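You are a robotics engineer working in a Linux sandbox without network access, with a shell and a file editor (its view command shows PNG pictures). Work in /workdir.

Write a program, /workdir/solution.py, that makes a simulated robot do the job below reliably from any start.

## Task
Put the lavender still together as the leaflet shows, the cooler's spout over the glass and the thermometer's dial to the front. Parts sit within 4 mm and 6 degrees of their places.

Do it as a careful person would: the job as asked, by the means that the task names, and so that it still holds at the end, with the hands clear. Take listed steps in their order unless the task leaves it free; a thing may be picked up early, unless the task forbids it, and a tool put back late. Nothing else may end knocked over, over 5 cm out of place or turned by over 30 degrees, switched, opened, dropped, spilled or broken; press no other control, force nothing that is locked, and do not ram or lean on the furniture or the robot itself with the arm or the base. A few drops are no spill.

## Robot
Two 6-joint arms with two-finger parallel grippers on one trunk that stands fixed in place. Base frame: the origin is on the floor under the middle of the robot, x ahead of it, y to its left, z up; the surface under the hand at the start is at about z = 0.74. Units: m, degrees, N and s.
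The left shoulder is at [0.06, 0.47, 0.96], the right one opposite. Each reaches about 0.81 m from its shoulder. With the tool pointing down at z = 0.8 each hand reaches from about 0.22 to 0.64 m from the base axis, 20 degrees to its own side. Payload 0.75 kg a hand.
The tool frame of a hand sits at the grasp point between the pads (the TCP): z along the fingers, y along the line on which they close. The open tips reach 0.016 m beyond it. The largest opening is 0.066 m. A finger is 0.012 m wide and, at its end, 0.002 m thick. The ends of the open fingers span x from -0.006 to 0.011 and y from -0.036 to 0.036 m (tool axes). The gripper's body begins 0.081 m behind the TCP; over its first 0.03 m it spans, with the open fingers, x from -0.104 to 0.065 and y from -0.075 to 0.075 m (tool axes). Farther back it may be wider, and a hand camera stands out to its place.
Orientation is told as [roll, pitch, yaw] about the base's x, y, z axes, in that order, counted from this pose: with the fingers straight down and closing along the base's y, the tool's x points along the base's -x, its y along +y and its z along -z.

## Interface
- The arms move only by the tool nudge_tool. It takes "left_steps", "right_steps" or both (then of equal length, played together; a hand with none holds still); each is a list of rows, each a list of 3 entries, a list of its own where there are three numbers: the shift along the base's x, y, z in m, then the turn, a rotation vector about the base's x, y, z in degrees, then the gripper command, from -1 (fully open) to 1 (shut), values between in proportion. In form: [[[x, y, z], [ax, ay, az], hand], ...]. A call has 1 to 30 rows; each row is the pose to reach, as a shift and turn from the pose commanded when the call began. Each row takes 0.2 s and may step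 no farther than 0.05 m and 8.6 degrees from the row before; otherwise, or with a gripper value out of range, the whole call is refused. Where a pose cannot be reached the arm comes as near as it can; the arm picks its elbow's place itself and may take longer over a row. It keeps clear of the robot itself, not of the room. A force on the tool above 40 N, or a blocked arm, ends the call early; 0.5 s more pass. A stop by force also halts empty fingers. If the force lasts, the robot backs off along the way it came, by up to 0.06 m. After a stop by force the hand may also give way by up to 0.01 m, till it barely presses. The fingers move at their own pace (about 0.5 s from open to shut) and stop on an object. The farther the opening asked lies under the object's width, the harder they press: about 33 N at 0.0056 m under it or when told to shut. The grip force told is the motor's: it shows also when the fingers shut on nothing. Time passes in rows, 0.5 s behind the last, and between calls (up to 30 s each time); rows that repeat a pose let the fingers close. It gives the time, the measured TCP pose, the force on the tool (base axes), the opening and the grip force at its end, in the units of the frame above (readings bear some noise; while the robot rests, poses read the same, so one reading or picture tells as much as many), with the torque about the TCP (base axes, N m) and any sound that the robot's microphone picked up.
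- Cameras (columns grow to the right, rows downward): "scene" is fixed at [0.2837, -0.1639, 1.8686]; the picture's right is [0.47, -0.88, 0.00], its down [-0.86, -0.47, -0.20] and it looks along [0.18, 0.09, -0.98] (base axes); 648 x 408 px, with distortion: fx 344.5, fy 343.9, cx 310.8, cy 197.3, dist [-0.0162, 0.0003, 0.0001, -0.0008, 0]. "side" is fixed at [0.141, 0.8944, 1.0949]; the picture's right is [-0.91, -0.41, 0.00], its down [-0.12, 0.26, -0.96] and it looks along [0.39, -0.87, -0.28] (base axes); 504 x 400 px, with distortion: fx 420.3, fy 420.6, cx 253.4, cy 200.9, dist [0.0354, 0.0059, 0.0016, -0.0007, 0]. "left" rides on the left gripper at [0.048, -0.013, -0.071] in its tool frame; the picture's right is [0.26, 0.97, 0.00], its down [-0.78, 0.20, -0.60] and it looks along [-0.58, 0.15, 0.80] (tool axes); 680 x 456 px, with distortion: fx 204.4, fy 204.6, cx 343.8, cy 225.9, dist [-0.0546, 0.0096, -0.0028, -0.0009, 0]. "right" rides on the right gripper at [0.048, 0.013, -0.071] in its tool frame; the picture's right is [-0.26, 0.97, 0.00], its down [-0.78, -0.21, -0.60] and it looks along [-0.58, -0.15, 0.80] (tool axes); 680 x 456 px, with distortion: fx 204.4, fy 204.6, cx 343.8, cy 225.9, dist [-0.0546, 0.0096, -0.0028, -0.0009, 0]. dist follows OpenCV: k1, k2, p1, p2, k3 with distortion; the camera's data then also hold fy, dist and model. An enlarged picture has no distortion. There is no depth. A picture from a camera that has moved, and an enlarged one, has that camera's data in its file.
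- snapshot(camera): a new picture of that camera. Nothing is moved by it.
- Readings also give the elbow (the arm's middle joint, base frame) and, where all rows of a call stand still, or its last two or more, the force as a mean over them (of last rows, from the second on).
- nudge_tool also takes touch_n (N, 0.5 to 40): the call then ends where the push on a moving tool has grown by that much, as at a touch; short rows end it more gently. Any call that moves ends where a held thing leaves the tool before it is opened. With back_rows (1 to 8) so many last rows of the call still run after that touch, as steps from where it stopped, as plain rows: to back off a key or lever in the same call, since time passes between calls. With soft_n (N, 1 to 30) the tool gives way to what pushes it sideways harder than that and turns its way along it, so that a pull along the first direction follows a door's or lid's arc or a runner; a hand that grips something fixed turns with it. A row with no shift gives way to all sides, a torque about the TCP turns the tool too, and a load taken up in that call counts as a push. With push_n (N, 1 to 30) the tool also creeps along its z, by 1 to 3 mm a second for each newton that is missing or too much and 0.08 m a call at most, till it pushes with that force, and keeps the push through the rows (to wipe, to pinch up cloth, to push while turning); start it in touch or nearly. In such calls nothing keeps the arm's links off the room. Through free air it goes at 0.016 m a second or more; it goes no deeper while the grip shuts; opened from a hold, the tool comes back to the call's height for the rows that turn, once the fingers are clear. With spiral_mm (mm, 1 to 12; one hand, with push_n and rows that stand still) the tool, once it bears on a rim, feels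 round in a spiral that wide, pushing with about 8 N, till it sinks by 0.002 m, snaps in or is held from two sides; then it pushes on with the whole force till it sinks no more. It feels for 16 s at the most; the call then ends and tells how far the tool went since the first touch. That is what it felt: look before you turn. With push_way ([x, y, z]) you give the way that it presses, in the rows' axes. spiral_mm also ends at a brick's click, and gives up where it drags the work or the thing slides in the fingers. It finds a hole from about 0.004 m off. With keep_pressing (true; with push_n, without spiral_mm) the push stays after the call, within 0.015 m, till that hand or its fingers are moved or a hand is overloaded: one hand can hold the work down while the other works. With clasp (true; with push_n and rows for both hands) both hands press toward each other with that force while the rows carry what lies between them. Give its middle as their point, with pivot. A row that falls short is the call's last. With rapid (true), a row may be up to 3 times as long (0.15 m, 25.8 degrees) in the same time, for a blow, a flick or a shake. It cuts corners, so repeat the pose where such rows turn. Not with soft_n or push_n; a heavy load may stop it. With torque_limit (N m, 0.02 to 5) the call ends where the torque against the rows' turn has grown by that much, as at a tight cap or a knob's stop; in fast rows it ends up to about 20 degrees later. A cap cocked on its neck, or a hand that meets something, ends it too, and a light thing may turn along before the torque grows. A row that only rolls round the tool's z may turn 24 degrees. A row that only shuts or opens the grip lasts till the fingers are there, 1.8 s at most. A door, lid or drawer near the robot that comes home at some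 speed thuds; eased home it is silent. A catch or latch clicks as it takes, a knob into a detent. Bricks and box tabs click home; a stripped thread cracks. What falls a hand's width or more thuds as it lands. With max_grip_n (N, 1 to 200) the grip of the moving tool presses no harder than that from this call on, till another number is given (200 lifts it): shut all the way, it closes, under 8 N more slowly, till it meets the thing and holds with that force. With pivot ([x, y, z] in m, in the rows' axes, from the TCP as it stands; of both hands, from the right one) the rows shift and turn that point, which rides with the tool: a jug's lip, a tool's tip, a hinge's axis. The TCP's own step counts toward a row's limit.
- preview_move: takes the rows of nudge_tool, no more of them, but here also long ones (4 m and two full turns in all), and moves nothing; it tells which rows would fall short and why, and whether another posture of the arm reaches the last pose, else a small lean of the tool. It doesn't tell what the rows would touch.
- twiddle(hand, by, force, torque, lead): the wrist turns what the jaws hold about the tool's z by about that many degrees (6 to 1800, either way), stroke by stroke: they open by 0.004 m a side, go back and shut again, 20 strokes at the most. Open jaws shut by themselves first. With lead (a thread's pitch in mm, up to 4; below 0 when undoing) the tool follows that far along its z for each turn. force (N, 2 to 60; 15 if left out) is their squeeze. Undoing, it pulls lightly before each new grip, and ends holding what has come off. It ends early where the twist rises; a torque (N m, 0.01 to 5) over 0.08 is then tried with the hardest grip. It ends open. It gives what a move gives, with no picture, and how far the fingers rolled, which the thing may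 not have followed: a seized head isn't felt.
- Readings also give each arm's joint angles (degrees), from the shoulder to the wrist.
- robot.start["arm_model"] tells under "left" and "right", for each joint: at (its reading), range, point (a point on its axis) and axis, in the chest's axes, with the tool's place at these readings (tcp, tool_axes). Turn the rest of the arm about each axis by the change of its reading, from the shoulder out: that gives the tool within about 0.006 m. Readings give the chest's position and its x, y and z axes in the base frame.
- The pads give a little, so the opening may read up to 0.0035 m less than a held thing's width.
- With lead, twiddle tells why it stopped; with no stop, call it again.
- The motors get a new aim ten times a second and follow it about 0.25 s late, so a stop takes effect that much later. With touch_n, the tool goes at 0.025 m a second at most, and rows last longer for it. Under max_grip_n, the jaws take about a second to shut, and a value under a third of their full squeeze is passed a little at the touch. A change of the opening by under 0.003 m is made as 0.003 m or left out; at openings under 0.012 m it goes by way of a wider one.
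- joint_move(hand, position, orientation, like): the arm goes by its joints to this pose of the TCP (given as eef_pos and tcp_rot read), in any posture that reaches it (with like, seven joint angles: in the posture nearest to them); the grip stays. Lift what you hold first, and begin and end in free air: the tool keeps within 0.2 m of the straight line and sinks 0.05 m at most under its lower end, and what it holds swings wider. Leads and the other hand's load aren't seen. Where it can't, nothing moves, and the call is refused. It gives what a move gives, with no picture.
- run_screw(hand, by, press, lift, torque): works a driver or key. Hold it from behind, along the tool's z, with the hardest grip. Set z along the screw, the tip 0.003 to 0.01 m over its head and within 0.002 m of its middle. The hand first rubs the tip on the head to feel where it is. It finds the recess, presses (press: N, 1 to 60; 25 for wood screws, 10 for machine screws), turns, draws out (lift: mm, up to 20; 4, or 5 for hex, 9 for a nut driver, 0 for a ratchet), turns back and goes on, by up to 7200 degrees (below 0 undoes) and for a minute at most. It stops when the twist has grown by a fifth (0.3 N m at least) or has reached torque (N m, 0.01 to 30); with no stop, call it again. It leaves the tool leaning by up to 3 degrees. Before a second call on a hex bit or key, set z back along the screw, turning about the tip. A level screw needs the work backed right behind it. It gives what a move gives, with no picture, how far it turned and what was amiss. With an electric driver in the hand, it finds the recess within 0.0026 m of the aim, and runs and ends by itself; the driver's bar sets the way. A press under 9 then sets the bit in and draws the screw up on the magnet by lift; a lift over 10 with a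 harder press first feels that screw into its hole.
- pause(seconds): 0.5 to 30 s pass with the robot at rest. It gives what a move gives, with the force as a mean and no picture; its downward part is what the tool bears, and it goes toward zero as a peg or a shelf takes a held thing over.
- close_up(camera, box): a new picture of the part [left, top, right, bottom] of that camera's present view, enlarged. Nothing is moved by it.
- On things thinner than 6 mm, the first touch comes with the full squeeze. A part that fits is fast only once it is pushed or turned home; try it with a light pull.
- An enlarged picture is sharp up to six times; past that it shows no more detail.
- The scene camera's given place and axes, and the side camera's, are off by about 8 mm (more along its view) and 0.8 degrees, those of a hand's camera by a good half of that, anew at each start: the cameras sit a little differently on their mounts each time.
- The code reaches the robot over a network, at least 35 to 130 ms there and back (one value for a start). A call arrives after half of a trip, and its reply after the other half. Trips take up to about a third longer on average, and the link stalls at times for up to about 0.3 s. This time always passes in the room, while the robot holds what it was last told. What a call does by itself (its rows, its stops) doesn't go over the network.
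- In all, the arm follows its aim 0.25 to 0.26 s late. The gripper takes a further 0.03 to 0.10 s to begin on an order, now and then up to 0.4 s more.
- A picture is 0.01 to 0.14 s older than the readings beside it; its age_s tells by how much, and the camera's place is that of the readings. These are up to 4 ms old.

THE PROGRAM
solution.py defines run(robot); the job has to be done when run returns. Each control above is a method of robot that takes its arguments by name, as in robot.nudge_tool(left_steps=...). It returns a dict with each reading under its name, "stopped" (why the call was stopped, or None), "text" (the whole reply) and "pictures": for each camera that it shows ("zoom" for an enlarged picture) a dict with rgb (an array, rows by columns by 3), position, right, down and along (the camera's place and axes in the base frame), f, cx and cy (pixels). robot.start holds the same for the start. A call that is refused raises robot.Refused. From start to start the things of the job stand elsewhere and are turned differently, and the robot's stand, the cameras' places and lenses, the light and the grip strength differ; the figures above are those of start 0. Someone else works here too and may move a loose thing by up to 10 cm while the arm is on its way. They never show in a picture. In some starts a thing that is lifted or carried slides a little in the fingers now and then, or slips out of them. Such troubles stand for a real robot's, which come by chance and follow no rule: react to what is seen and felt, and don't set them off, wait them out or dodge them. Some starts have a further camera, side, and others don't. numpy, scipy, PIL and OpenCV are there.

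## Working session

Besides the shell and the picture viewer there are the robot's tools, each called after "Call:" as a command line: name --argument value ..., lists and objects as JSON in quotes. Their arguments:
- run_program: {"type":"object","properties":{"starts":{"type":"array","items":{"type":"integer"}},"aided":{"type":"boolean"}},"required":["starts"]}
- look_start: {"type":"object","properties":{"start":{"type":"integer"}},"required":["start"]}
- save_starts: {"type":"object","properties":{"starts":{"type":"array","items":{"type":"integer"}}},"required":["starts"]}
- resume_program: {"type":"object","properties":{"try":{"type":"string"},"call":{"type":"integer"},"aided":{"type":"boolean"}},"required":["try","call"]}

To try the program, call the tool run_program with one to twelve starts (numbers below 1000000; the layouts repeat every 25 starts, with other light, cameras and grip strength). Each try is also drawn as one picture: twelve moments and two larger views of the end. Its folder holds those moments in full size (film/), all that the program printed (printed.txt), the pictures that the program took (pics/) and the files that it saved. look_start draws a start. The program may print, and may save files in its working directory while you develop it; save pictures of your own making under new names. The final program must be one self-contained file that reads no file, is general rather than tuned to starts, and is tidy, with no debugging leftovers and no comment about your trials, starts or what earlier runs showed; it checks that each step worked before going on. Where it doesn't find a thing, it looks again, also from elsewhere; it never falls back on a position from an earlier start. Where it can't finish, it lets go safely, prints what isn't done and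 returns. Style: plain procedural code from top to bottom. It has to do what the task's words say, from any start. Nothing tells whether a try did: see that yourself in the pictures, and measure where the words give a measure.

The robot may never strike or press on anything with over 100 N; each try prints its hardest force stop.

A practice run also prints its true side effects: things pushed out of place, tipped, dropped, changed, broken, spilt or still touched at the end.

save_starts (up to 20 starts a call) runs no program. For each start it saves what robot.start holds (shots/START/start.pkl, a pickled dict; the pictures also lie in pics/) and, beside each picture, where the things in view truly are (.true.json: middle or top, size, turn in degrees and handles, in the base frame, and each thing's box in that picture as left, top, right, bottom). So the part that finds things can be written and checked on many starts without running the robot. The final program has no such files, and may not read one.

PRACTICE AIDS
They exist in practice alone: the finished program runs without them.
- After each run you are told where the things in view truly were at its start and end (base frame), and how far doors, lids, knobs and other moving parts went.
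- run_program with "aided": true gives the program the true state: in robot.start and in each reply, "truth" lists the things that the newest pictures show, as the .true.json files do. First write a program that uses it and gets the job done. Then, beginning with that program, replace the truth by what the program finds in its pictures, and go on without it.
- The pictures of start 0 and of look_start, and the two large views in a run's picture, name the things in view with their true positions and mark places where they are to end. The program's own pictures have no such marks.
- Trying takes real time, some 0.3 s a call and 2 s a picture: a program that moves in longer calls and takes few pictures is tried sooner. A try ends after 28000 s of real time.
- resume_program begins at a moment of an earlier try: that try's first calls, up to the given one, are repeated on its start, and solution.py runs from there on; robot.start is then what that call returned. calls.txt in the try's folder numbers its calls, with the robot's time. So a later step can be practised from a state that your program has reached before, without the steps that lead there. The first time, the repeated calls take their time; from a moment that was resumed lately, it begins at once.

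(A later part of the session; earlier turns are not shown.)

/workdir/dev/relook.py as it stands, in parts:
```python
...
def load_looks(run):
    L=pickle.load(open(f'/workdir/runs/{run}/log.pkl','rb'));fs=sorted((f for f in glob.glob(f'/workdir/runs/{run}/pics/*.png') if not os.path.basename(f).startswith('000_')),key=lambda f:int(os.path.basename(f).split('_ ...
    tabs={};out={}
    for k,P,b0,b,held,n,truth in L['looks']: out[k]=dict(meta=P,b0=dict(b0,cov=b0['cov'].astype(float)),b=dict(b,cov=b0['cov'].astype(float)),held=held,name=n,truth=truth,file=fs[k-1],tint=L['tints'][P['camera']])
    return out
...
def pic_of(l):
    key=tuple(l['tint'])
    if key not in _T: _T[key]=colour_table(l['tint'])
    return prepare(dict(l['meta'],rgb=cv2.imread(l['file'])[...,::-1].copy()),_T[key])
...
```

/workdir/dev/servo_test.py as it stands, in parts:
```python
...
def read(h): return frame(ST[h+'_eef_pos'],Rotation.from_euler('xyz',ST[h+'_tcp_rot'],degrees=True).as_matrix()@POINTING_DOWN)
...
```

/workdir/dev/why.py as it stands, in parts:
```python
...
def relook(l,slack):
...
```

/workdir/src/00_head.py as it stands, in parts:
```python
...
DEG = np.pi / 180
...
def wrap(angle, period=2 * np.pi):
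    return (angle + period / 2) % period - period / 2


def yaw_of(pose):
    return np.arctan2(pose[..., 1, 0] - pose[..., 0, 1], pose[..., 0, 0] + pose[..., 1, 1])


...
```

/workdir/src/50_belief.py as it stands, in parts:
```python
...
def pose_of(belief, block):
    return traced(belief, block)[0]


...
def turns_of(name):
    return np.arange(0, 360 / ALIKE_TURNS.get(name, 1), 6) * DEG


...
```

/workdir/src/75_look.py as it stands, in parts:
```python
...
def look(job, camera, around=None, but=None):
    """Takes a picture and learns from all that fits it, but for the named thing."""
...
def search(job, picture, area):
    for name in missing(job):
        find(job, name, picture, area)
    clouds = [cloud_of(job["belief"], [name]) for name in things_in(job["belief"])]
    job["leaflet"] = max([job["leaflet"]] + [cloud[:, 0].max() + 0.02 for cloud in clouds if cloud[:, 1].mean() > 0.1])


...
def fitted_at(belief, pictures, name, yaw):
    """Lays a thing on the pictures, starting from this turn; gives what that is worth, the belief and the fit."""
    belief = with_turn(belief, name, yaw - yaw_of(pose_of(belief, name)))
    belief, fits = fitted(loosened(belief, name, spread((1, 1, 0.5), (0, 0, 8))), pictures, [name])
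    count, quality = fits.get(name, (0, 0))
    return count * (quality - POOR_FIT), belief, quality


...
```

```bash
cd /workdir; cat dev/t_search.py; echo ------; cat dev/t_turn.py; echo ------; cat dev/hooks.py; echo -----; cat dev/ends.py; ls runs | sed 's/_start.*//' | uniq -c; df -h . | tail -1
```

```text
exec(open('/workdir/dev/fake.py').read())
_f=fitted
for path in sys.argv[1:]:
    job,T=fake_job(path);t=time.time()
    search_from_above(job)
    print(path[-2:],'%.0fs'%(time.time()-t),job['robot'].n,errors(job,T),flush=True)
------
exec(open('/workdir/dev/fake.py').read())
def prepared(path):
    c=path+'/job.pkl';job,T=fake_job(path)
    if os.path.exists(c): job.update(pickle.load(open(c,'rb')))
    else:
        search_from_above(job)
        for h in HANDS*2:
            P=picture_of(job,h);job['belief']=fitted(job['belief'],[P],things_in(job['belief']))[0]
        pickle.dump({k:job[k] for k in('belief','leaflet')},open(c,'wb'))
    return job,T
if __name__=='__main__':
  for path in sys.argv[2:]:
    job,T=prepared(path)
    for n in sys.argv[1].split(','):
        t=time.time();job['belief']=with_turn(job['belief'],n,2.0)
        read_turn(job,n)
        e=lambda b:wrap(yaw_of(pose_of(b,n))-yaw_of(T[n]))/DEG
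        R=[(e(b),*f.get(n,(0,0))) for b,f in []]
        print(path[-2:],n,'%.0fs err %.1f'%(time.time()-t,e(job['belief'])),'Q:',' '.join('%.0f:%d:%.3f'%r for r in sorted(R,key=lambda r:-r[2])[:4]),'| S:',' '.join('%.0f:%.0f'%(r[0],r[1]*(r[2]-.3)) for r in sorted(R,key=lambda r:-r[1]*(r[2]-.3))[:5]),flush=True)
------


# ======== dev hooks
import time as _time, pickle as _pickle, builtins as _bi
_LOG=open('log.txt','w')
def _p(*a,**k): _bi.print(*a,file=_LOG,flush=True)
np.set_printoptions(suppress=True, precision=1, linewidth=200)
_TN={'spirit burner':'burner','stove ring':'stove','still pot':'pot','still column':'column','lavender sieve':'sieve','onion dome':'dome','catch glass':'glass','cooler pedestal':'pedestal','cooler bucket':'bucket','cooling coil':'coil','swan neck pipe':'pipe','dial thermometer':'dial','pipe rest':'rest'}
_D={'calls':0,'pics':0,'truth':{},'looks':[],'job':None,'t0':_time.time(),'servo':[],'reply':None}
class _Robot:
    def __init__(s,r): s._r=r;s.start=r.start;s.Refused=r.Refused
    def __getattr__(s,k):
        f=getattr(s._r,k)
        def g(**a):
            r=f(**a);_D['calls']+=1
            if r.get('pictures'): _D['pics']+=1
            elif 't' in r: _D['reply']=r
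            for t in r.get('truth') or []: _D['truth'][_TN.get(t['name'],t['name'])]=dict(t,call=_D['calls'])
            if r.get('stopped'): _p('   STOPPED',k,r['stopped'],'|',r['text'][:80].replace('\n',' '))
            return r
        return g
def _wrap(name,after=None,before=None):
    f=globals()[name]
    def g(*a,**k):
        s=before(*a,**k) if before else None
        r=f(*a,**k)
        if after: after(r,s,*a,**k)
        return r
    globals()[name]=g
def _head(tag):
    def b(job,*a,**k):
        _D['job']=job
        _p('[%d %.0fs] %s'%(_D['calls'],_time.time()-_D['t0'],tag),*[x for x in a if isinstance(x,str)])
        if tag=='take':
            n,x=a;f=lambda t:'az%d t%d r%d'%(np.arctan2(t[1,2],t[0,2])/DEG,np.arccos(-t[2,2])/DEG,np.arcsin(t[2,1])/DEG)
            _p('   plan',x.hand,'%.1f'%x.cost,f(x.start.pose@x.grasp),'->',f(x.goal.pose@x.grasp),x.goal.support,x.goal.pose[:3,3]/MM)
        if tag in('take','put'): _D['name']=a[0]
    return b
def _vs_truth(job,n):
    t=_D['truth'].get(n);p=pose_of(job['belief'],n)
    s='%s at %s tilt %.1f yaw %.0f'%(n,(p[:3,3]-(0,0,TABLE))/MM,np.arccos(min(1,p[2,2]))/DEG,yaw_of(p)/DEG)
    if t and t['call']==_D['calls']:
        c=apply(p,np.array({'bucket':(-10.5,0,42.5),'pipe':(0,-85,80),'dial':(0,0,48.4),'rest':(0,-67.5,50)}.get(n,(0,0,CLOUDS[n][:,2].max()/2/MM)))*MM)
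        s+=' | est-true %s foot %.0f tilt %s yaw %s'%((c-t['centre'])/MM,(t['foot_top_z'][0]-TABLE)/MM,t['tilt'],t['yaw']+90)
    return s
def _look_b(job,camera,*a,**k): return job['belief']
_fitted=fitted
def fitted(*a):
    r=_fitted(*a);_D['fits']=(_D.get('fits',[])+[r[1]])[-2:];return r
def _look_a(P,b0,job,camera,*a,**k):
    n=_D.get('name');b=job['belief'];P['number']=_D['pics']
    s='   look%d %s '%(_D['pics'],camera)+' '.join('%s%d:%d'%(m[:3],v[0],v[1]*100) for m,v in _D['fits'][-1].items())
    if camera in HANDS: s+=' | tool %s'%((pose_of(b,camera+' tool')-pose_of(b0,camera+' tool'))[:3,3]/MM)
    _p(s)
    _D['looks'].append([_D['pics'],{k:v for k,v in P.items() if k not in('rgb','smooth','table','maps')},dict(b0,cov=b0['cov'].astype('f')),dict(b,cov=None),dict(job['held']),n,dict(_D['truth'])])
def _refind_a(r,b0,job,pictures,n,slack):
    b=job['belief'];near,far=[fit_of(f,with_load(b,n)) for f in _D['fits']]
    s='     refind%s %d near %.2f far %.2f%s'%('' if r else ' FAILED',_D['fits'][0].get(n,(0,))[0],near,far,' FAR' if far>near+UNLIKELY else '')
    if n in job['held'].values():
        d=b['value'][n]@inverse(b0['value'][n]);s+=' inhand %s %s'%((apply(d,PAD)-PAD)/MM,turn_of(d[:3,:3])/DEG)
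    _p(s+'\n       '+_vs_truth(job,n))
    for l in _D['looks'][-len(pictures):]: l[3]=dict(b,cov=None)
def _settle_b(job,hand,goal,points,*a,**k): return _D['calls'],miss_of(job,hand,goal,points)
def _settle_a(r,s,job,hand,goal,points,*a,**k):
    m=miss_of(job,hand,goal,points)
    _p('   settle %d: %.1f,%.1f -> %.1f,%.1f'%(_D['calls']-s[0],s[1][0]/MM,s[1][1]/MM,m[0]/MM,m[1]/MM),'' if r else 'FAIL','trim',np.round(job['trim'][hand]/DEG,2).tolist())
def _glide_a(r,s,job,hand,goal,*a,**k):
    _p('   glide miss',(pose_of(job['belief'],hand+' tool')-goal)[:3,3]/MM,'F',_D['reply'][hand+'_contact_force'])
def _play_a(r,s,job,hand,commands,**k):
    _D['servo'].append((hand,job['held'][hand],np.array(commands)[-4:],job['belief']['joints'][hand],_D['reply'][hand+'_contact_force'],_D['calls']))
def _open_a(r,s,job,hand,o,**k): _p('   opening %.1f -> %.1f force %s'%(o/MM,job['belief']['width'][hand]/MM,_D['reply'][hand+'_gripper_force']))
def _find_a(r,s,job,n,*a,**k): _p('   find',n,r,_vs_truth(job,n) if r else '')
for _n in ('take_stock','get_to_know','take','put','free_hands','set_down','search_with_hands','go_to_see','resting_places','forget','set_aside','look_over'): _wrap(_n,before=_head(_n))
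_wrap('look',_look_a,_look_b);_wrap('refind',_refind_a,_look_b);_wrap('settle',_settle_a,_settle_b);_wrap('glide',_glide_a);_wrap('set_opening',_open_a);_wrap('play',_play_a);_wrap('find',_find_a)
_wrap('look_over',lambda r,s,job:_p('   look_over',' '.join('%s%d:%d'%(m[:3],v[0],v[1]*100) for m,v in _D['fits'][-1].items())));_wrap('read_turn',lambda r,s,job,n:_p('   read_turn',_vs_truth(job,n)));_wrap('lower',lambda r,s,*a:_p('   lower',r));_wrap('is_seated',lambda r,s,job,n:_p('   seated',n,r,(inverse(seat_of(job,n).pose)@pose_of(job['belief'],n))[:3,3]/MM))
class Mishap(Exception):
    def __init__(s,m): super().__init__(m);_p('   MISHAP',_D['calls'],m)
_run=run
def run(robot):
    try: _run(_Robot(robot))
    except Exception:
        import traceback;_p(traceback.format_exc());print(traceback.format_exc()[-400:])
    print('END',_D['calls'],'calls',_D['pics'],'pics %.0fs cpu %.0fs'%(_time.time()-_D['t0'],_time.process_time()))
    _pickle.dump({'looks':_D['looks'],'servo':_D['servo'],'tints':{c:colour_cast(p) for c,p in robot.start['pictures'].items()}},open('log.pkl','wb'))
-----
import sys,re,numpy as np
# paste-free check is not possible (the end truth is only in the tool reply); this reads the last aided truth in log.pkl
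import pickle,glob
N={'burner':(.5304,.085,.777),'stove':(.5304,.085,.785),'pot':(.5304,.085,.85),'column':(.5304,.085,.911),'sieve':(.5304,.085,.926),'dome':(.5304,.085,.971),'dial':(.5304,.085,1.057),'glass':(.4684,-.085,.782),'pedestal':(.5304,-.085,.793),'bucket':(.52,-.085,.867),'coil':(.5304,-.085,.887),'pipe':(.5304,0,.994)}
for d in sorted(glob.glob('runs/%s_start*'%sys.argv[1])):
    T=pickle.load(open(d+'/log.pkl','rb'))['looks'][-1][-1]
    print(d[-8:],' '.join('%s%.1f'%(n[:3],1000*np.linalg.norm((np.array(T[n]['centre'])-p)[:2])) for n,p in N.items() if n in T))
      1 002
      1 004
      1 005
      2 006
      1 007
      3 008
      3 009
      1 010
      1 011
      2 012
      6 013
      1 014
      3 015
      4 016
      4 017
      1 018
      8 019
     12 020
     12 021
      4 022
     12 023
      1 024
      1 025
      1 026
     12 027
     12 028
/dev/vda        252G   12G   70G  15% /
```

```bash
cd /workdir; ls start0/pics; cat dev/wobble.py; cat dev/digest.sh
```

```text
000_left.json
000_left.png
000_right.json
000_right.png
000_scene.json
000_scene.png
000_side.json
000_side.png
import pickle,glob,sys,numpy as np
O=['burner','glass','stove','pedestal','pot','bucket','column','coil','sieve','dome','pipe','dial','rest']
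for r in sys.argv[1:]:
  for d in sorted(glob.glob('runs/%s_start*'%r)):
    L=pickle.load(open(d+'/log.pkl','rb'))['looks'];out=[]
    for a,b in zip(L,L[1:]):
        n=b[5]
        if n is None: continue
        ch=[]
        for m in O:
            if m in a[-1] and m in b[-1] and m!=a[5] and m!=n and not (n=='rest' and m in('dial','pipe')):
                A,B=a[-1][m],b[-1][m];dy=(B['yaw']-A['yaw']+180)%360-180;dp=np.linalg.norm(np.subtract(A['centre'],B['centre']))*1000
                if abs(dy)>=3 or abs(B['tilt']-A['tilt'])>2 or dp>4: ch.append('%s%+d%s%s'%(m[:3],dy,'t%d'%B['tilt'] if B['tilt']>1 else '',' %dmm'%dp if dp>4 else ''))
        ph=('H' if any(a[4].values()) else '-')+('H' if any(b[4].values()) else '-')
        if ch: out.append('%d %s %s %s'%(b[0],n,ph,','.join(ch)))
    print(d[5:],' | '.join(out[:6]))
#!/bin/bash
# digest.sh run : per start: failed lowers, mishaps, far fits
for d in runs/$1_start*; do echo "== $d lowers failed: $(awk '/\] put /{n=$4} /lower False/{printf "%s ",n}' $d/log.txt)"; grep "MISHAP\|STOPPED\|Traceback\|seated .* False" $d/log.txt | grep -v "seated .* False.*[0-9][0-9]\." | cut -c1-130;  grep -A1 "FAR inhand" $d/log.txt | grep -v "^--" | paste - - | sed 's/  */ /g; s/refind//; s/at \[[^]]*\]//' | cut -c1-170; done
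```

```bash
cd /workdir; cat dev/fake.py; cat dev/base.py | head -60; (time python3 dev/t_search.py runs/021_start5? ) 2>&1 | cut -c1-260
```

```text
exec(open('/workdir/dev/base.py').read())
class Fake:
    def __init__(s,D): s.D=D;s.n=0
    def snapshot(s,camera): s.n+=1;return {'pictures':{camera:s.D['full'][camera]}}
    def close_up(s,camera,box):
        s.n+=1;F=s.D['full'][camera];h,w=F['rgb'].shape[:2]
        cs=np.array([[box[0],box[1]],[box[2],box[3]],[box[0],box[3]],[box[2],box[1]]],float)[:,None]
        K=np.array([[F['f'],0,F['cx']],[0,F['fy'],F['cy']],[0,0,1]]);u=cv2.undistortPoints(cs,K,np.array(F['dist'],float))[:,0]
        lo,hi=u.min(0),u.max(0);f=min(w/(hi[0]-lo[0]),h/(hi[1]-lo[1]));c=np.array([w,h])/2-f*(lo+hi)/2
        X=np.stack(list(np.meshgrid((np.arange(w)-c[0])/f,(np.arange(h)-c[1])/f))+[np.ones((h,w))],-1)
        out=np.zeros((h,w,3),np.uint8)
        for T in [F]+sorted(s.D['tiles'][camera],key=lambda T:T['f']):
            U=project(T,X).astype('f');m=inside(T,U,1)
            if m.any():
                src=T['rgb'] if T['f']<1.3*f else cv2.GaussianBlur(T['rgb'],(0,0),0.35*T['f']/f)
                out[m]=cv2.remap(src,U[...,0],U[...,1],cv2.INTER_CUBIC)[m]
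        P={k:F[k] for k in('position','right','down','along')}
        return {'pictures':{'zoom':dict(P,rgb=out,f=f,cx=c[0],cy=c[1])}}
def fake_job(path):
    D=pickle.load(open(path+'/data.pkl','rb'));T=true_poses(D['truth']);T['board']=frame([.5124,0,TABLE]);T['dial']=T['rest']@ON_REST['dial']
    job={"robot":Fake(D),"lenses":D['start'],"colours":{},"belief":D['belief'],"leaflet":0.7,"held":dict.fromkeys(HANDS),"on rest":list(ON_REST),"touched":set(),"done":[],"opening":dict.fromkeys(HANDS,FULL_OPENING)}
    return job,T
def errors(job,T):
    b=job['belief'];out=[]
    P={n:pose_of(b,n) for n in things_in(b)};off=np.median([P[n][:2,3]-T[n][:2,3] for n in P],0)
    for n in T:
        if n not in P: out.append(n+':MISSING');continue
        d=np.linalg.norm(P[n][:2,3]-T[n][:2,3]-off)/MM;y=0 if n in ROUND else wrap(yaw_of(P[n])-yaw_of(T[n]),2*np.pi/ALIKE_TURNS.get(n,1))/DEG
        if d>12 or abs(y)>4: out.append('%s:%.0fmm,%.0fdeg'%(n,d,y))
    return ' '.join(out)
import os;os.environ["OPENBLAS_NUM_THREADS"]="1"
import pickle,glob,json,time,sys
for f in sorted(glob.glob('/workdir/src/[0-8]*.py')): exec(compile(open(f).read(),f,'exec'))
np.set_printoptions(suppress=True, precision=2, linewidth=200)
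TN={'spirit burner':'burner','stove ring':'stove','still pot':'pot','still column':'column','lavender sieve':'sieve','onion dome':'dome','catch glass':'glass','cooler pedestal':'pedestal','cooler bucket':'bucket','cooling coil':'coil','swan neck pipe':'pipe','dial thermometer':'dial'}
def true_poses(truth):
    out={}
    for n,t in truth.items():
        if n not in TN: continue
        k=TN[n];R=about('z',(t['yaw']+90)*DEG)
        off={'bucket':(10.5,0,0),'pipe':(0,85,0)}.get(k,(0,0,0))
        p=np.array(t['centre'])+R@np.array(off)*MM;p[2]=TABLE
        out[k]=frame(p,R)
    if 'pipe' in out: out['rest']=out['pipe'].copy()
    return out
def draw(P,lines,scale=1,extra=None):
    im=cv2.resize(P['rgb'][...,::-1],None,fx=scale,fy=scale,interpolation=cv2.INTER_CUBIC).copy()
    if lines is not None:
        for i,u in enumerate((lines['pixel']+0.5)*scale-0.5):
            col=(0,255,0) if extra is None or extra[i] else (255,0,255)
            cv2.circle(im,(int(round(u[0]*16)),int(round(u[1]*16))),12,col,-1,cv2.LINE_AA,4)
    return im
def sheet(ims,cols,path,size=None):
    if size: ims=[cv2.resize(i,size,interpolation=cv2.INTER_AREA) for i in ims]
    h=max(i.shape[0] for i in ims);w=max(i.shape[1] for i in ims)
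    ims=[cv2.copyMakeBorder(i,0,h-i.shape[0],0,w-i.shape[1],0) for i in ims]
    ims+=[ims[0]*0]*(-len(ims)%cols)
    cv2.imwrite(path,np.vstack([np.hstack(ims[i:i+cols]) for i in range(0,len(ims),cols)]))
R0=np.diag([-1.,1,-1])
def read_tool(st,h): return frame(st[h+'_eef_pos'],Rotation.from_euler('xyz',st[h+'_tcp_rot'],degrees=True).as_matrix()@R0)
def warp(P,cam,c,u,v,w,h,s):
    a=(np.arange(w)-w/2)/s/1000;b=(h/2-np.arange(h))/s/1000
    X=np.array(c)+a[None,:,None]*np.array(u)+b[:,None,None]*np.array(v)
    U=project(P,apply(inverse(cam),X)).astype('f')
    return cv2.remap(P['rgb'][...,::-1],U[...,0],U[...,1],cv2.INTER_CUBIC)
def grid(im,s,step=10,c=(0,0),lab=2):
    h,w=im.shape[:2];o=im.copy();G=[(k,int(round(w/2+(k*step-c[0])*s)),int(round(h/2-(k*step-c[1])*s))) for k in range(-60,61)]
    for k,x,y in G: cv2.line(o,(x,0),(x,h),(255,255,0),1);cv2.line(o,(0,y),(w,y),(255,255,0),1)
    o=cv2.addWeighted(o,0.25,im,0.75,0)
    for k,x,y in G:
        if k%lab==0: cv2.putText(o,str(k*step),(x-8,12),0,0.4,(0,0,255),1);cv2.putText(o,str(k*step),(0,y+4),0,0.4,(0,0,255),1)
    return o
def shot(s):
    st=pickle.load(open(f'/workdir/shots/{s}/start.pkl','rb'));tr={}
    for f in glob.glob(f'/workdir/shots/{s}/pics/*.true.json'):
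        for t in json.load(open(f))['things']: tr[t['name']]=t
    return st,true_poses(tr)
50 18s 23 coil:2mm,74deg
51 19s 22 
52 19s 23 coil:1mm,10deg
53 16s 23 coil:1mm,59deg
54 18s 27 coil:2mm,-33deg
55 21s 22 
57 20s 22 coil:2mm,53deg
58 21s 26 coil:2mm,9deg
59 20s 23 coil:8mm,17deg

real	2m53.458s
user	2m54.500s
sys	0m0.937s
```

View /workdir/start0/pics/000_scene.png

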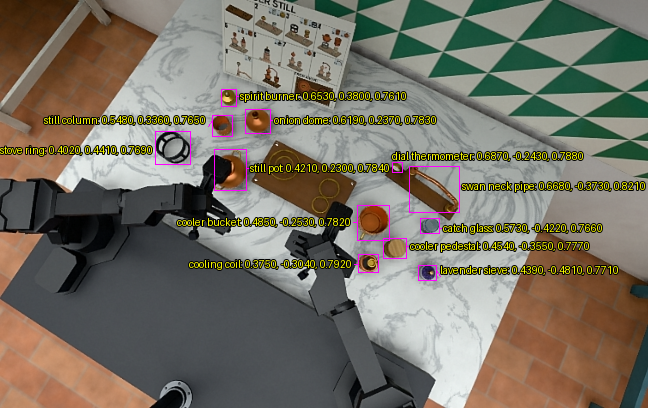

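```bash
cd /workdir; cat dev/relook.py; python3 dev/wobble.py 023 027 028 | cut -c1-220
```

```text
exec(open('/workdir/dev/base.py').read())
def load_looks(run):
    L=pickle.load(open(f'/workdir/runs/{run}/log.pkl','rb'));fs=sorted((f for f in glob.glob(f'/workdir/runs/{run}/pics/*.png') if not os.path.basename(f).startswith('000_')),key=lambda f:int(os.path.basename(f).split('_')[0]))
    tabs={};out={}
    for k,P,b0,b,held,n,truth in L['looks']: out[k]=dict(meta=P,b0=dict(b0,cov=b0['cov'].astype(float)),b=dict(b,cov=b0['cov'].astype(float)),held=held,name=n,truth=truth,file=fs[k-1],tint=L['tints'][P['camera']])
    return out
_T={}
def pic_of(l):
    key=tuple(l['tint'])
    if key not in _T: _T[key]=colour_table(l['tint'])
    return prepare(dict(l['meta'],rgb=cv2.imread(l['file'])[...,::-1].copy()),_T[key])
def overlay(l,b=None,names=None,focus=None,size=(680,456),raw=False):
    P=pic_of(l);b=b or l['b'];lines=expected_lines(b,P,names or things_in(b),3)
    s=1;im=None
    if focus:
        u=lines['pixel'][lines['name']==focus];c=(u.min(0)+u.max(0))/2;h=max(np.ptp(u,axis=0)/size)*.75*np.array(size);s=size[0]/h[0]/2
        im=draw(P,None if raw else lines,s);x,y=((c-h)*s).astype(int)
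        im=cv2.warpAffine(im,np.float32([[1,0,-x],[0,1,-y]]),size)
    return im if im is not None else draw(P,None if raw else lines)
if __name__=='__main__':
    L=load_looks(sys.argv[1]);focus=sys.argv[2] if sys.argv[2]!='-' else None
    sheet([overlay(L[int(k.rstrip('r'))],focus=focus,raw=k.endswith('r')) for k in sys.argv[3:]],2,'/workdir/v/a.png')
023_start30 230 pipe -H dia+0 4mm
023_start33 
023_start39 
023_start40 250 pipe -H dia-2 6mm
023_start41 248 pipe -H dia-3 6mm
023_start42 254 dome H- pot-6,col-3,sie-7 | 260 pipe -H dia-2 4mm
023_start44 
023_start45 
023_start46 
023_start48 
023_start49 
023_start61 
027_start62 264 pot HH col-9,sie-8,dom-9 | 272 pot H- dom-2t6 | 275 bucket -- dom-5 5mm | 281 bucket -H coi+0t3 | 283 bucket HH coi-10 8mm | 285 bucket HH coi+1 9mm
027_start63 262 pot HH col-9,sie-9,dom-8 | 268 pot HH col+0 4mm,sie+0 4mm,dom+0 4mm | 281 bucket HH coi-8 4mm | 287 bucket HH coi+0 4mm
027_start64 285 pot -- dom+0 | 291 pot HH col+13,sie+13,dom+13 | 299 pot H- dom+0t7 5mm | 302 bucket -- dom-1 5mm | 310 bucket HH coi+8 6mm | 312 bucket HH coi+0 4mm
027_start65 277 pipe -H dia-1 5mm
027_start66 258 pot HH col+8 5mm,sie+8 5mm,dom+8 5mm | 264 pot HH col+0 5mm,sie+0 5mm,dom+0 5mm | 266 pot H- dom+1t3 | 269 bucket -- dom+1 | 277 bucket HH coi+5 | 279 bucket HH coi+1 5mm
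027_start67 271 pot HH col+7,sie+7,dom+7 | 290 bucket HH coi+9 10mm | 292 bucket HH coi-1 9mm | 315 pipe H- sto+8t22 20mm,ped+3,pot+44t76 130mm,buc+8,col+8t77 202mm,coi+8,sie-173t81 348mm,dom-13t107 376mm,dia-4
027_start68 194 column -- ped-3t6 6mm,buc-3t6 13mm | 203 column -- ped+0 5mm,buc-5t27 38mm | 235 coil HH gla+10,buc+92t87 112mm
027_start69 235 dome HH sie+1 4mm | 236 dome H- sie+1 4mm | 253 pot HH col-8,sie-9,dom-8 | 261 pot H- dom+0t3 | 264 bucket -- dom+0 | 272 bucket HH coi-8
027_start70 313 pot HH col-9 9mm,sie-9 9mm,dom-9 9mm | 319 pot HH col+1 5mm,sie+0 5mm,dom+1 5mm | 321 pot H- dom-4t7 4mm | 324 bucket -- dom+1 5mm | 332 bucket HH ped-3,coi-11t2 | 338 bucket HH coi+0 4mm
027_start71 248 pot -H sto+3,col+46t62 7mm,sie+60t62 13mm,dom-9t125 356mm | 249 pot HH dom-17t125 7mm | 250 pot HH col-12t62 9mm,sie-12t62 10mm,dom-26t125 23mm | 252 pot HH col+0t62 8mm,sie+0t62 8mm | 256 pot HH col-1t62
027_start72 243 pot -H col+17 5mm,sie+22 4mm,dom+23 6mm | 245 pot HH col-10 8mm,sie-10 8mm,dom-10 8mm | 247 pot HH col-1 4mm,sie+0 4mm,dom-1 4mm | 251 pot HH col+1 4mm,sie+0 4mm,dom+0 4mm | 253 pot H- dom+6t22 8mm | 264 
027_start73 252 pot -- col+10,dom+9 | 258 pot HH col-5 9mm,sie-4 9mm,dom-5 9mm | 262 pot HH col+0 4mm,sie+0 4mm,dom+0 4mm | 275 bucket -H coi-2t3 | 277 bucket HH coi-9 | 281 bucket HH coi+0 4mm
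028_start74 122 pot HH sto+13
028_start75 
028_start76 424 pipe HH sto-5,pot+10,col+11,sie+14,dom+15t2
028_start77 415 pipe -H dia-2 6mm
028_start78 
028_start79 
028_start80 
028_start81 
028_start82 218 column HH sto+3,pot-11
028_start83 
028_start84 305 pipe -H dia+0 4mm
028_start85 
```

```bash
cd /workdir; for d in runs/023_start* runs/028_start*; do echo "$d: $(grep -B1 'seated stove' $d/log.txt | grep 'stove at' | tail -1 | sed 's/  */ /g')"; done; sed -n '/take stove/,/take pedestal/p' runs/028_start74/log.txt | cut -c1-170 | head -90
```

```text
runs/023_start30:  stove at [538. 80.4 16.2] tilt 0.0 yaw 59 | est-true [ 9. -4.6 0.1] foot 16 tilt 0 yaw 60.0
runs/023_start33:  stove at [533. 78.9 15.8] tilt 0.0 yaw -0 | est-true [ 3. -6.1 -0.3] foot 16 tilt 0 yaw 0.0
runs/023_start39:  stove at [529. 85.4 16. ] tilt 0.1 yaw 60 | est-true [-0. 0.4 -0.1] foot 16 tilt 0 yaw 0.0
runs/023_start40:  stove at [530.1 88.2 16.1] tilt 0.0 yaw 60 | est-true [0. 3.2 0. ] foot 16 tilt 0 yaw 60.0
runs/023_start41:  stove at [531.7 81.4 16.2] tilt 0.1 yaw 60 | est-true [ 1.7 -3.6 0.1] foot 16 tilt 0 yaw 60.0
runs/023_start42:  stove at [535.8 76.9 15.9] tilt 0.0 yaw 59 | est-true [ 4.7 -8.1 -0.2] foot 16 tilt 0 yaw 60.0
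runs/023_start44:  stove at [531.1 77.5 15.8] tilt 0.1 yaw -0 | est-true [ 1. -7.4 -0.3] foot 16 tilt 0 yaw -60.0
runs/023_start45:  stove at [532.4 80.5 16. ] tilt 0.1 yaw 60 | est-true [ 1.4 -4.5 -0.1] foot 16 tilt 0 yaw 0.0
runs/023_start46:  stove at [528.1 78.3 16.1] tilt 0.0 yaw 60 | est-true [-1.9 -6.7 -0. ] foot 16 tilt 0 yaw 0.0
runs/023_start48:  stove at [531.4 85.5 16.1] tilt 0.1 yaw 0 | est-true [1.3 0.5 0. ] foot 16 tilt 0 yaw 0.0
runs/023_start49:  stove at [528.4 84.6 15.9] tilt 0.0 yaw 60 | est-true [-1.6 -0.4 -0.2] foot 16 tilt 0 yaw 60.0
runs/023_start61:  stove at [541.5 79.8 16. ] tilt 0.0 yaw 0 | est-true [10.5 -5.2 -0.1] foot 16 tilt 0 yaw 0.0
runs/028_start74:  stove at [532.3 86.6 15.9] tilt 0.1 yaw 60 | est-true [ 2.3 1.6 -0.2] foot 16 tilt 0 yaw 60.0
runs/028_start75:  stove at [530.9 82.3 15.8] tilt 0.1 yaw 0 | est-true [ 0.9 -2.7 -0.3] foot 16 tilt 0 yaw 0.0
runs/028_start76:  stove at [531.2 85.6 16.3] tilt 0.1 yaw 60 | est-true [1.2 1.6 0.2] foot 16 tilt 0 yaw 0.0
runs/028_start77:  stove at [530.1 81.6 16. ] tilt 0.0 yaw 60 | est-true [-0.9 -2.4 -0.1] foot 16 tilt 0 yaw 60.0
runs/028_start78:  stove at [538. 84.1 16. ] tilt 0.0 yaw 0 | est-true [ 7.9 -1.9 -0.1] foot 16 tilt 0 yaw 0.0
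runs/028_start79:  stove at [533.1 84.3 16. ] tilt 0.0 yaw 60 | est-true [ 3. 0.3 -0.1] foot 16 tilt 0 yaw 0.0
runs/028_start80: 
runs/028_start81:  stove at [527. 89.9 16. ] tilt 0.1 yaw 0 | est-true [-3. 4.9 -0.1] foot 16 tilt 0 yaw 0.0
runs/028_start82:  stove at [532.4 84.9 16.1] tilt 0.1 yaw 60 | est-true [ 2.4 -0.1 -0. ] foot 16 tilt 0 yaw 0.0
runs/028_start83:  stove at [531.3 76.3 16. ] tilt 0.1 yaw -0 | est-true [ 0.3 -7.7 -0.1] foot 16 tilt 0 yaw 0.0
runs/028_start84:  stove at [530.5 100.7 16.1] tilt 0.0 yaw 1 | est-true [ 0.5 15.6 0. ] foot 16 tilt 0 yaw 0.0
runs/028_start85:  stove at [526.6 81.8 16. ] tilt 0.0 yaw -0 | est-true [-3.4 -3.2 -0.1] foot 16 tilt 0 yaw 0.0
[101 354s] take stove
   plan left 1.1 az-30 t10 r0 -> az0 t10 r0 board [532.4  86.2 756. ]
   opening 66.0 -> 64.0 force 0.0
   look62 left boa89:58 gla66:44 ped10:81 pot114:84 buc45:54 pip10:70 | tool [-0.3 -0.3  0.1]
     refind 295 near 0.75 far 0.75
       stove at [374.3 389.    0. ] tilt 0.0 yaw 30 | est-true [ 2.3  1.  -0.1] foot 0 tilt 0 yaw 30.0
   glide miss [-0.4  0.6 -0.1] F [-0.4, 0.8, -0.1]
   settle 0: 0.7,-0.1 -> 0.7,-0.1  trim [0.0, 0.0, 0.0, 0.0, 0.0, 0.0]
   look63 left boa93:56 gla58:48 ped2:74 pot105:85 buc41:53 col2:59 pip12:62 | tool [-0.1 -0.2  0.2]
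     refind 314 near 0.75 far 0.75
       stove at [374.3 388.9   0. ] tilt 0.0 yaw 30 | est-true [ 2.3  0.9 -0.1] foot 0 tilt 0 yaw 30.0
   glide miss [-1.   0.5  0.3] F [-1.0, 0.3, 0.7]
   settle 1: 1.1,0.3 -> 0.7,0.7  trim [-0.0, 0.05, -0.06, -0.06, -0.01, 0.09]
   look64 left boa95:53 gla26:37 pot85:82 buc35:49 col5:63 pip10:58 | tool [ 0.1  0.1 -0.2]
     refind 351 near 0.78 far 0.78
       stove at [374.5 389.1   0. ] tilt 0.0 yaw 30 | est-true [ 2.5  1.1 -0.1] foot 0 tilt 0 yaw 30.0
   settle 0: 0.6,0.5 -> 0.6,0.5  trim [-0.0, 0.05, -0.06, -0.06, -0.01, 0.09]
   opening 0.0 -> 3.0 force 20.1
   glide miss [-0.1  0.4 -2. ] F [3.5, 0.5, -4.0]
   look65 left boa162:57 res33:86 bur26:52 gla64:52 ped4:89 pot71:85 buc43:62 pip44:82 dia20:47 | tool [-0.1  0.   0.2]
     refind 344 near 0.79 far 0.80 inhand [-0.1  0.8 -0. ] [-0.7 -0.4 -1.5]
       stove at [376.  389.8  33. ] tilt 0.4 yaw 31 | est-true [ 1.9  1.7 -0.1] foot 32 tilt 0 yaw 31.0
[113 385s] put stove
   INJECT drop stove 0 stove at [376.  389.8  33. ] tilt 0.4 yaw 31 | est-true [ 1.9  1.7 -0.1] foot 32 tilt 0 yaw 31.0
   opening 11.0 -> 10.9 force 0.0
[115 390s] forget stove
   MISHAP 115 the stove slipped out of the fingers
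[115 390s] free_hands
   opening 20.0 -> 20.1 force 0.0
   glide miss [-0.5 -1.  -0.7] F [0.9, -1.6, -1.7]
   opening 66.0 -> 65.7 force 0.1
[119 400s] look_over
   look66 left boa322:73 res19:89 gla160:67 ped43:88 buc191:79 pip4:31 | tool [ 0.1  0.  -0.2]
   look67 right boa568:75 bur45:62 gla183:71 buc49:83 | tool [-0.1 -0.1 -0.1]
   look68 scene boa513:74 bur35:84 gla142:80 buc113:80
   look_over gla481:73
[122 406s] take_stock
   find stove True stove at [371.7 384.2   0. ] tilt 0.0 yaw 32 | est-true [ 2.7  1.2 -0.1] foot 0 tilt 0 yaw 32.0
[129 416s] go_to_see
   look76 left boa97:47 res19:87 bur11:39 gla30:40 sto165:87 ped17:82 pot35:81 buc21:61 col17:58 dom42:82 pip26:82 dia14:39 | tool [ 0.3 -0.1  0.1]
   find stove True stove at [372.2 384.4   0. ] tilt 0.0 yaw 32 | est-true [ 3.2  1.4 -0.1] foot 0 tilt 0 yaw 32.0
[137 437s] search_with_hands
   seated stove False [-160.3  298.   -15.9]
[137 440s] take stove
   plan left 1.1 az-27 t10 r0 -> az0 t10 r0 board [532.5  86.5 756. ]
   look82 left boa101:60 res3:58 gla67:48 ped3:77 pot122:84 buc44:63 pip15:82 | tool [-0.3  0.   0.2]
     refind 287 near 0.76 far 0.75
       stove at [371.5 384.3   0. ] tilt 0.1 yaw 32 | est-true [ 2.4  1.4 -0.1] foot 0 tilt 0 yaw 32.0
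   glide miss [ 0.  -0.2 -0.8] F [0.3, 0.6, -1.0]
   settle 0: 0.2,-0.8 -> 0.2,-0.8  trim [0.0, 0.0, 0.0, 0.0, 0.0, 0.0]
   look83 left boa109:58 res3:66 gla42:43 pot98:86 buc36:62 col1:65 pip16:77 | tool [-0.1  0.  -0.2]
     refind 322 near 0.75 far 0.75
       stove at [371.6 384.3   0. ] tilt 0.1 yaw 32 | est-true [ 2.5  1.4 -0.1] foot 0 tilt 0 yaw 32.0
   glide miss [-1.8 -0.3 -1.4] F [-2.4, -0.1, -0.9]
   settle 1: 1.8,-1.4 -> 0.7,-0.4  trim [-0.0, -0.05, -0.04, 0.09, -0.03, -0.12]
   look84 left boa99:52 res4:65 gla16:34 pot83:75 buc36:58 col6:49 pip8:88 | tool [-0.  -0.2 -0.3]
     refind 356 near 0.77 far 0.77
       stove at [371.7 384.3   0. ] tilt 0.1 yaw 32 | est-true [ 2.6  1.4 -0.1] foot 0 tilt 0 yaw 32.0
   settle 0: 0.6,-0.6 -> 0.6,-0.6  trim [-0.0, -0.05, -0.04, 0.09, -0.03, -0.12]
   opening 0.0 -> 3.0 force 19.7
   glide miss [ 0.1 -0.2 -1. ] F [2.2, -0.9, -4.4]
   look85 left boa173:55 res37:85 bur24:44 gla49:46 pot67:85 buc37:63 pip50:83 dia20:50 | tool [-0.1  0.1  0.2]
     refind 348 near 0.80 far 0.80 inhand [-0.   0.7 -0.1] [-0.5 -0.2 -1.4]
       stove at [372.8 384.6  34.2] tilt 0.1 yaw 33 | est-true [2.8 1.5 0.1] foot 34 tilt 0 yaw 33.0
[147 463s] put stove
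   look86 left boa356:78 res30:86 bur34:80 col82:64 dom102:80 dia38:63 | tool [ 0.4 -0.1 -0.4]
   look87 right boa447:75 bur38:70 gla159:70 pot61:87 dom125:83 | tool [-0.3 -0.2 -0.1]
     refind 603 near 0.86 far 0.86 inhand [ 0.  -0.1  0. ] [-0.2 -0.1 -0.1]
       stove at [532.7  88.   77.5] tilt 0.5 yaw 60 | est-true [ 1.7  1.8 -0.6] foot 77 tilt 0 yaw 60.0
   settle 0: 1.6,3.5 -> 1.6,3.5  trim [-0.0, -0.05, -0.04, 0.09, -0.03, -0.12]
   look88 left boa357:76 res32:85 bur33:79 col82:62 dom102:77 dia38:63 | tool [ 0.1 -0.1 -0. ]
   look89 right boa452:75 bur39:70 gla159:70 pot59:86 dom125:82 | tool [-0.  -0.1 -0. ]
     refind 604 near 0.86 far 0.85 inhand [ 0.  -0.   0.1] [ 0. -0. -0.]
       stove at [532.9  87.8  77.5] tilt 0.4 yaw 60 | est-true [ 1.8  1.6 -0.6] foot 77 tilt 0 yaw 60.0
   glide miss [-0.2  1.2 -0.8] F [-7.6, 5.9, -2.6]
   settle 1: 1.5,-1.0 -> 0.4,-1.3  trim [-0.02, -0.07, -0.04, 0.05, -0.08, -0.21]
   look90 left boa258:69 res15:89 bur46:79 col46:80 dom139:82 | tool [-0.2  0.  -0. ]
   look91 right boa374:68 bur14:46 gla141:73 dom147:83 | tool [-0. -0.  0.]
     refind 655 near 0.79 far 0.80 inhand [ 0.   0.1 -0.2] [-0.1  0.2  0. ]
       stove at [531.6  87.   24.8] tilt 0.4 yaw 60 | est-true [ 1.7  1.8 -0.3] foot 25 tilt 0 yaw 60.0
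   settle 1: 0.9,-1.2 -> 0.4,-1.9  trim [-0.01, -0.14, 0.05, 0.04, -0.21, -0.22]
   glide miss [0.  0.5 1.5] F [-1.7, 1.1, -1.1]
   settle 0: 0.5,1.0 -> 0.5,1.0  trim [-0.01, -0.14, 0.05, 0.04, -0.21, -0.22]
   look92 left boa279:68 res14:89 bur53:76 col34:82 dom144:81 | tool [-0.1 -0.1  0. ]
   look93 right boa408:69 bur36:57 gla143:73 dom147:82 | tool [-0.  -0.1  0. ]
     refind 617 near 0.74 far 0.74 inhand [-0.  -0.   0.1] [0.1 0.2 0. ]
       stove at [532.4  86.5  16.1] tilt 0.2 yaw 60 | est-true [ 2.3  1.6 -0. ] foot 16 tilt 0 yaw 60.0
   lower True
   opening 22.0 -> 21.8 force 0.0
   glide miss [-0.   1.6 -3.3] F [-1.6, 0.7, -2.5]
```

```bash
cd /workdir; cat > dev/t_stove.py <<'EOF'
exec(open('/workdir/dev/relook.py').read().split("if __name__")[0])
import re
for run in sys.argv[1:]:
    run=os.path.basename(run);L=load_looks(run);lines=open(f'/workdir/runs/{run}/log.txt').read().split('\n')
    for i,s in enumerate(lines):
        if 'read_turn pot' in s:
            ks=[int(re.search(r'look(\d+)',lines[i-j]).group(1)) for j in (3,2,1)]
            pictures=[pic_of(L[k]) for k in ks];b=L[ks[-1]]['b'];name='stove';t=time.time()
            trials=[fitted_at(b,pictures,name,yaw) for yaw in turns_of(name)]
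            _,trial,q=max(trials,key=lambda e:e[0])
            for _ in range(6): _,trial,q=fitted_at(b,pictures,name,yaw_of(pose_of(trial,name)))
            T=L[ks[-1]]['truth']['stove']
            w=lambda a:wrap(a,60)
            print(run,'before %.1f read %.1f true %.1f q %.2f'%(w(yaw_of(pose_of(b,name))/DEG),w(yaw_of(pose_of(trial,name))/DEG),w(T['yaw']+90),q),'%.0fs'%(time.time()-t),' '.join('%.0f'%e[0] for e in trials),flush=True)
            break
EOF
python3 dev/t_stove.py runs/028_start* 2>&1 | cut -c1-200
```

```text
028_start74 before -0.2 read 13.1 true 13.0 q 0.59 4s 119 118 118 118 119 118 16 28 29 34
028_start75 before 0.2 read 0.2 true 0.0 q 0.54 4s 76 71 73 12 14 17 5 16 85 83
028_start76 before 0.3 read 0.2 true 0.0 q 0.52 4s 71 71 72 72 -8 -8 -6 68 68 68
028_start77 before -0.5 read -0.5 true 0.0 q 0.56 4s 96 95 95 28 28 30 27 32 93 93
028_start78 before 0.3 read 0.2 true 0.0 q 0.45 4s 48 49 48 -20 -20 -20 -25 50 49 49
028_start79 before -0.1 read -0.2 true 0.0 q 0.52 4s 82 83 84 82 16 17 17 25 79 80
028_start81 before 0.2 read 0.1 true 0.0 q 0.56 4s 117 116 114 11 13 7 7 7 117 117
028_start82 before -0.7 read 2.2 true 3.0 q 0.53 4s 96 95 94 96 1 -0 -5 1 93 93
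028_start84 before 1.1 read 0.9 true 0.0 q 0.52 4s 100 100 100 99 11 -6 -7 -0 94 36
028_start85 before 0.1 read 0.0 true 0.0 q 0.50 5s 80 80 79 80 -2 -2 4 18 82 82
```

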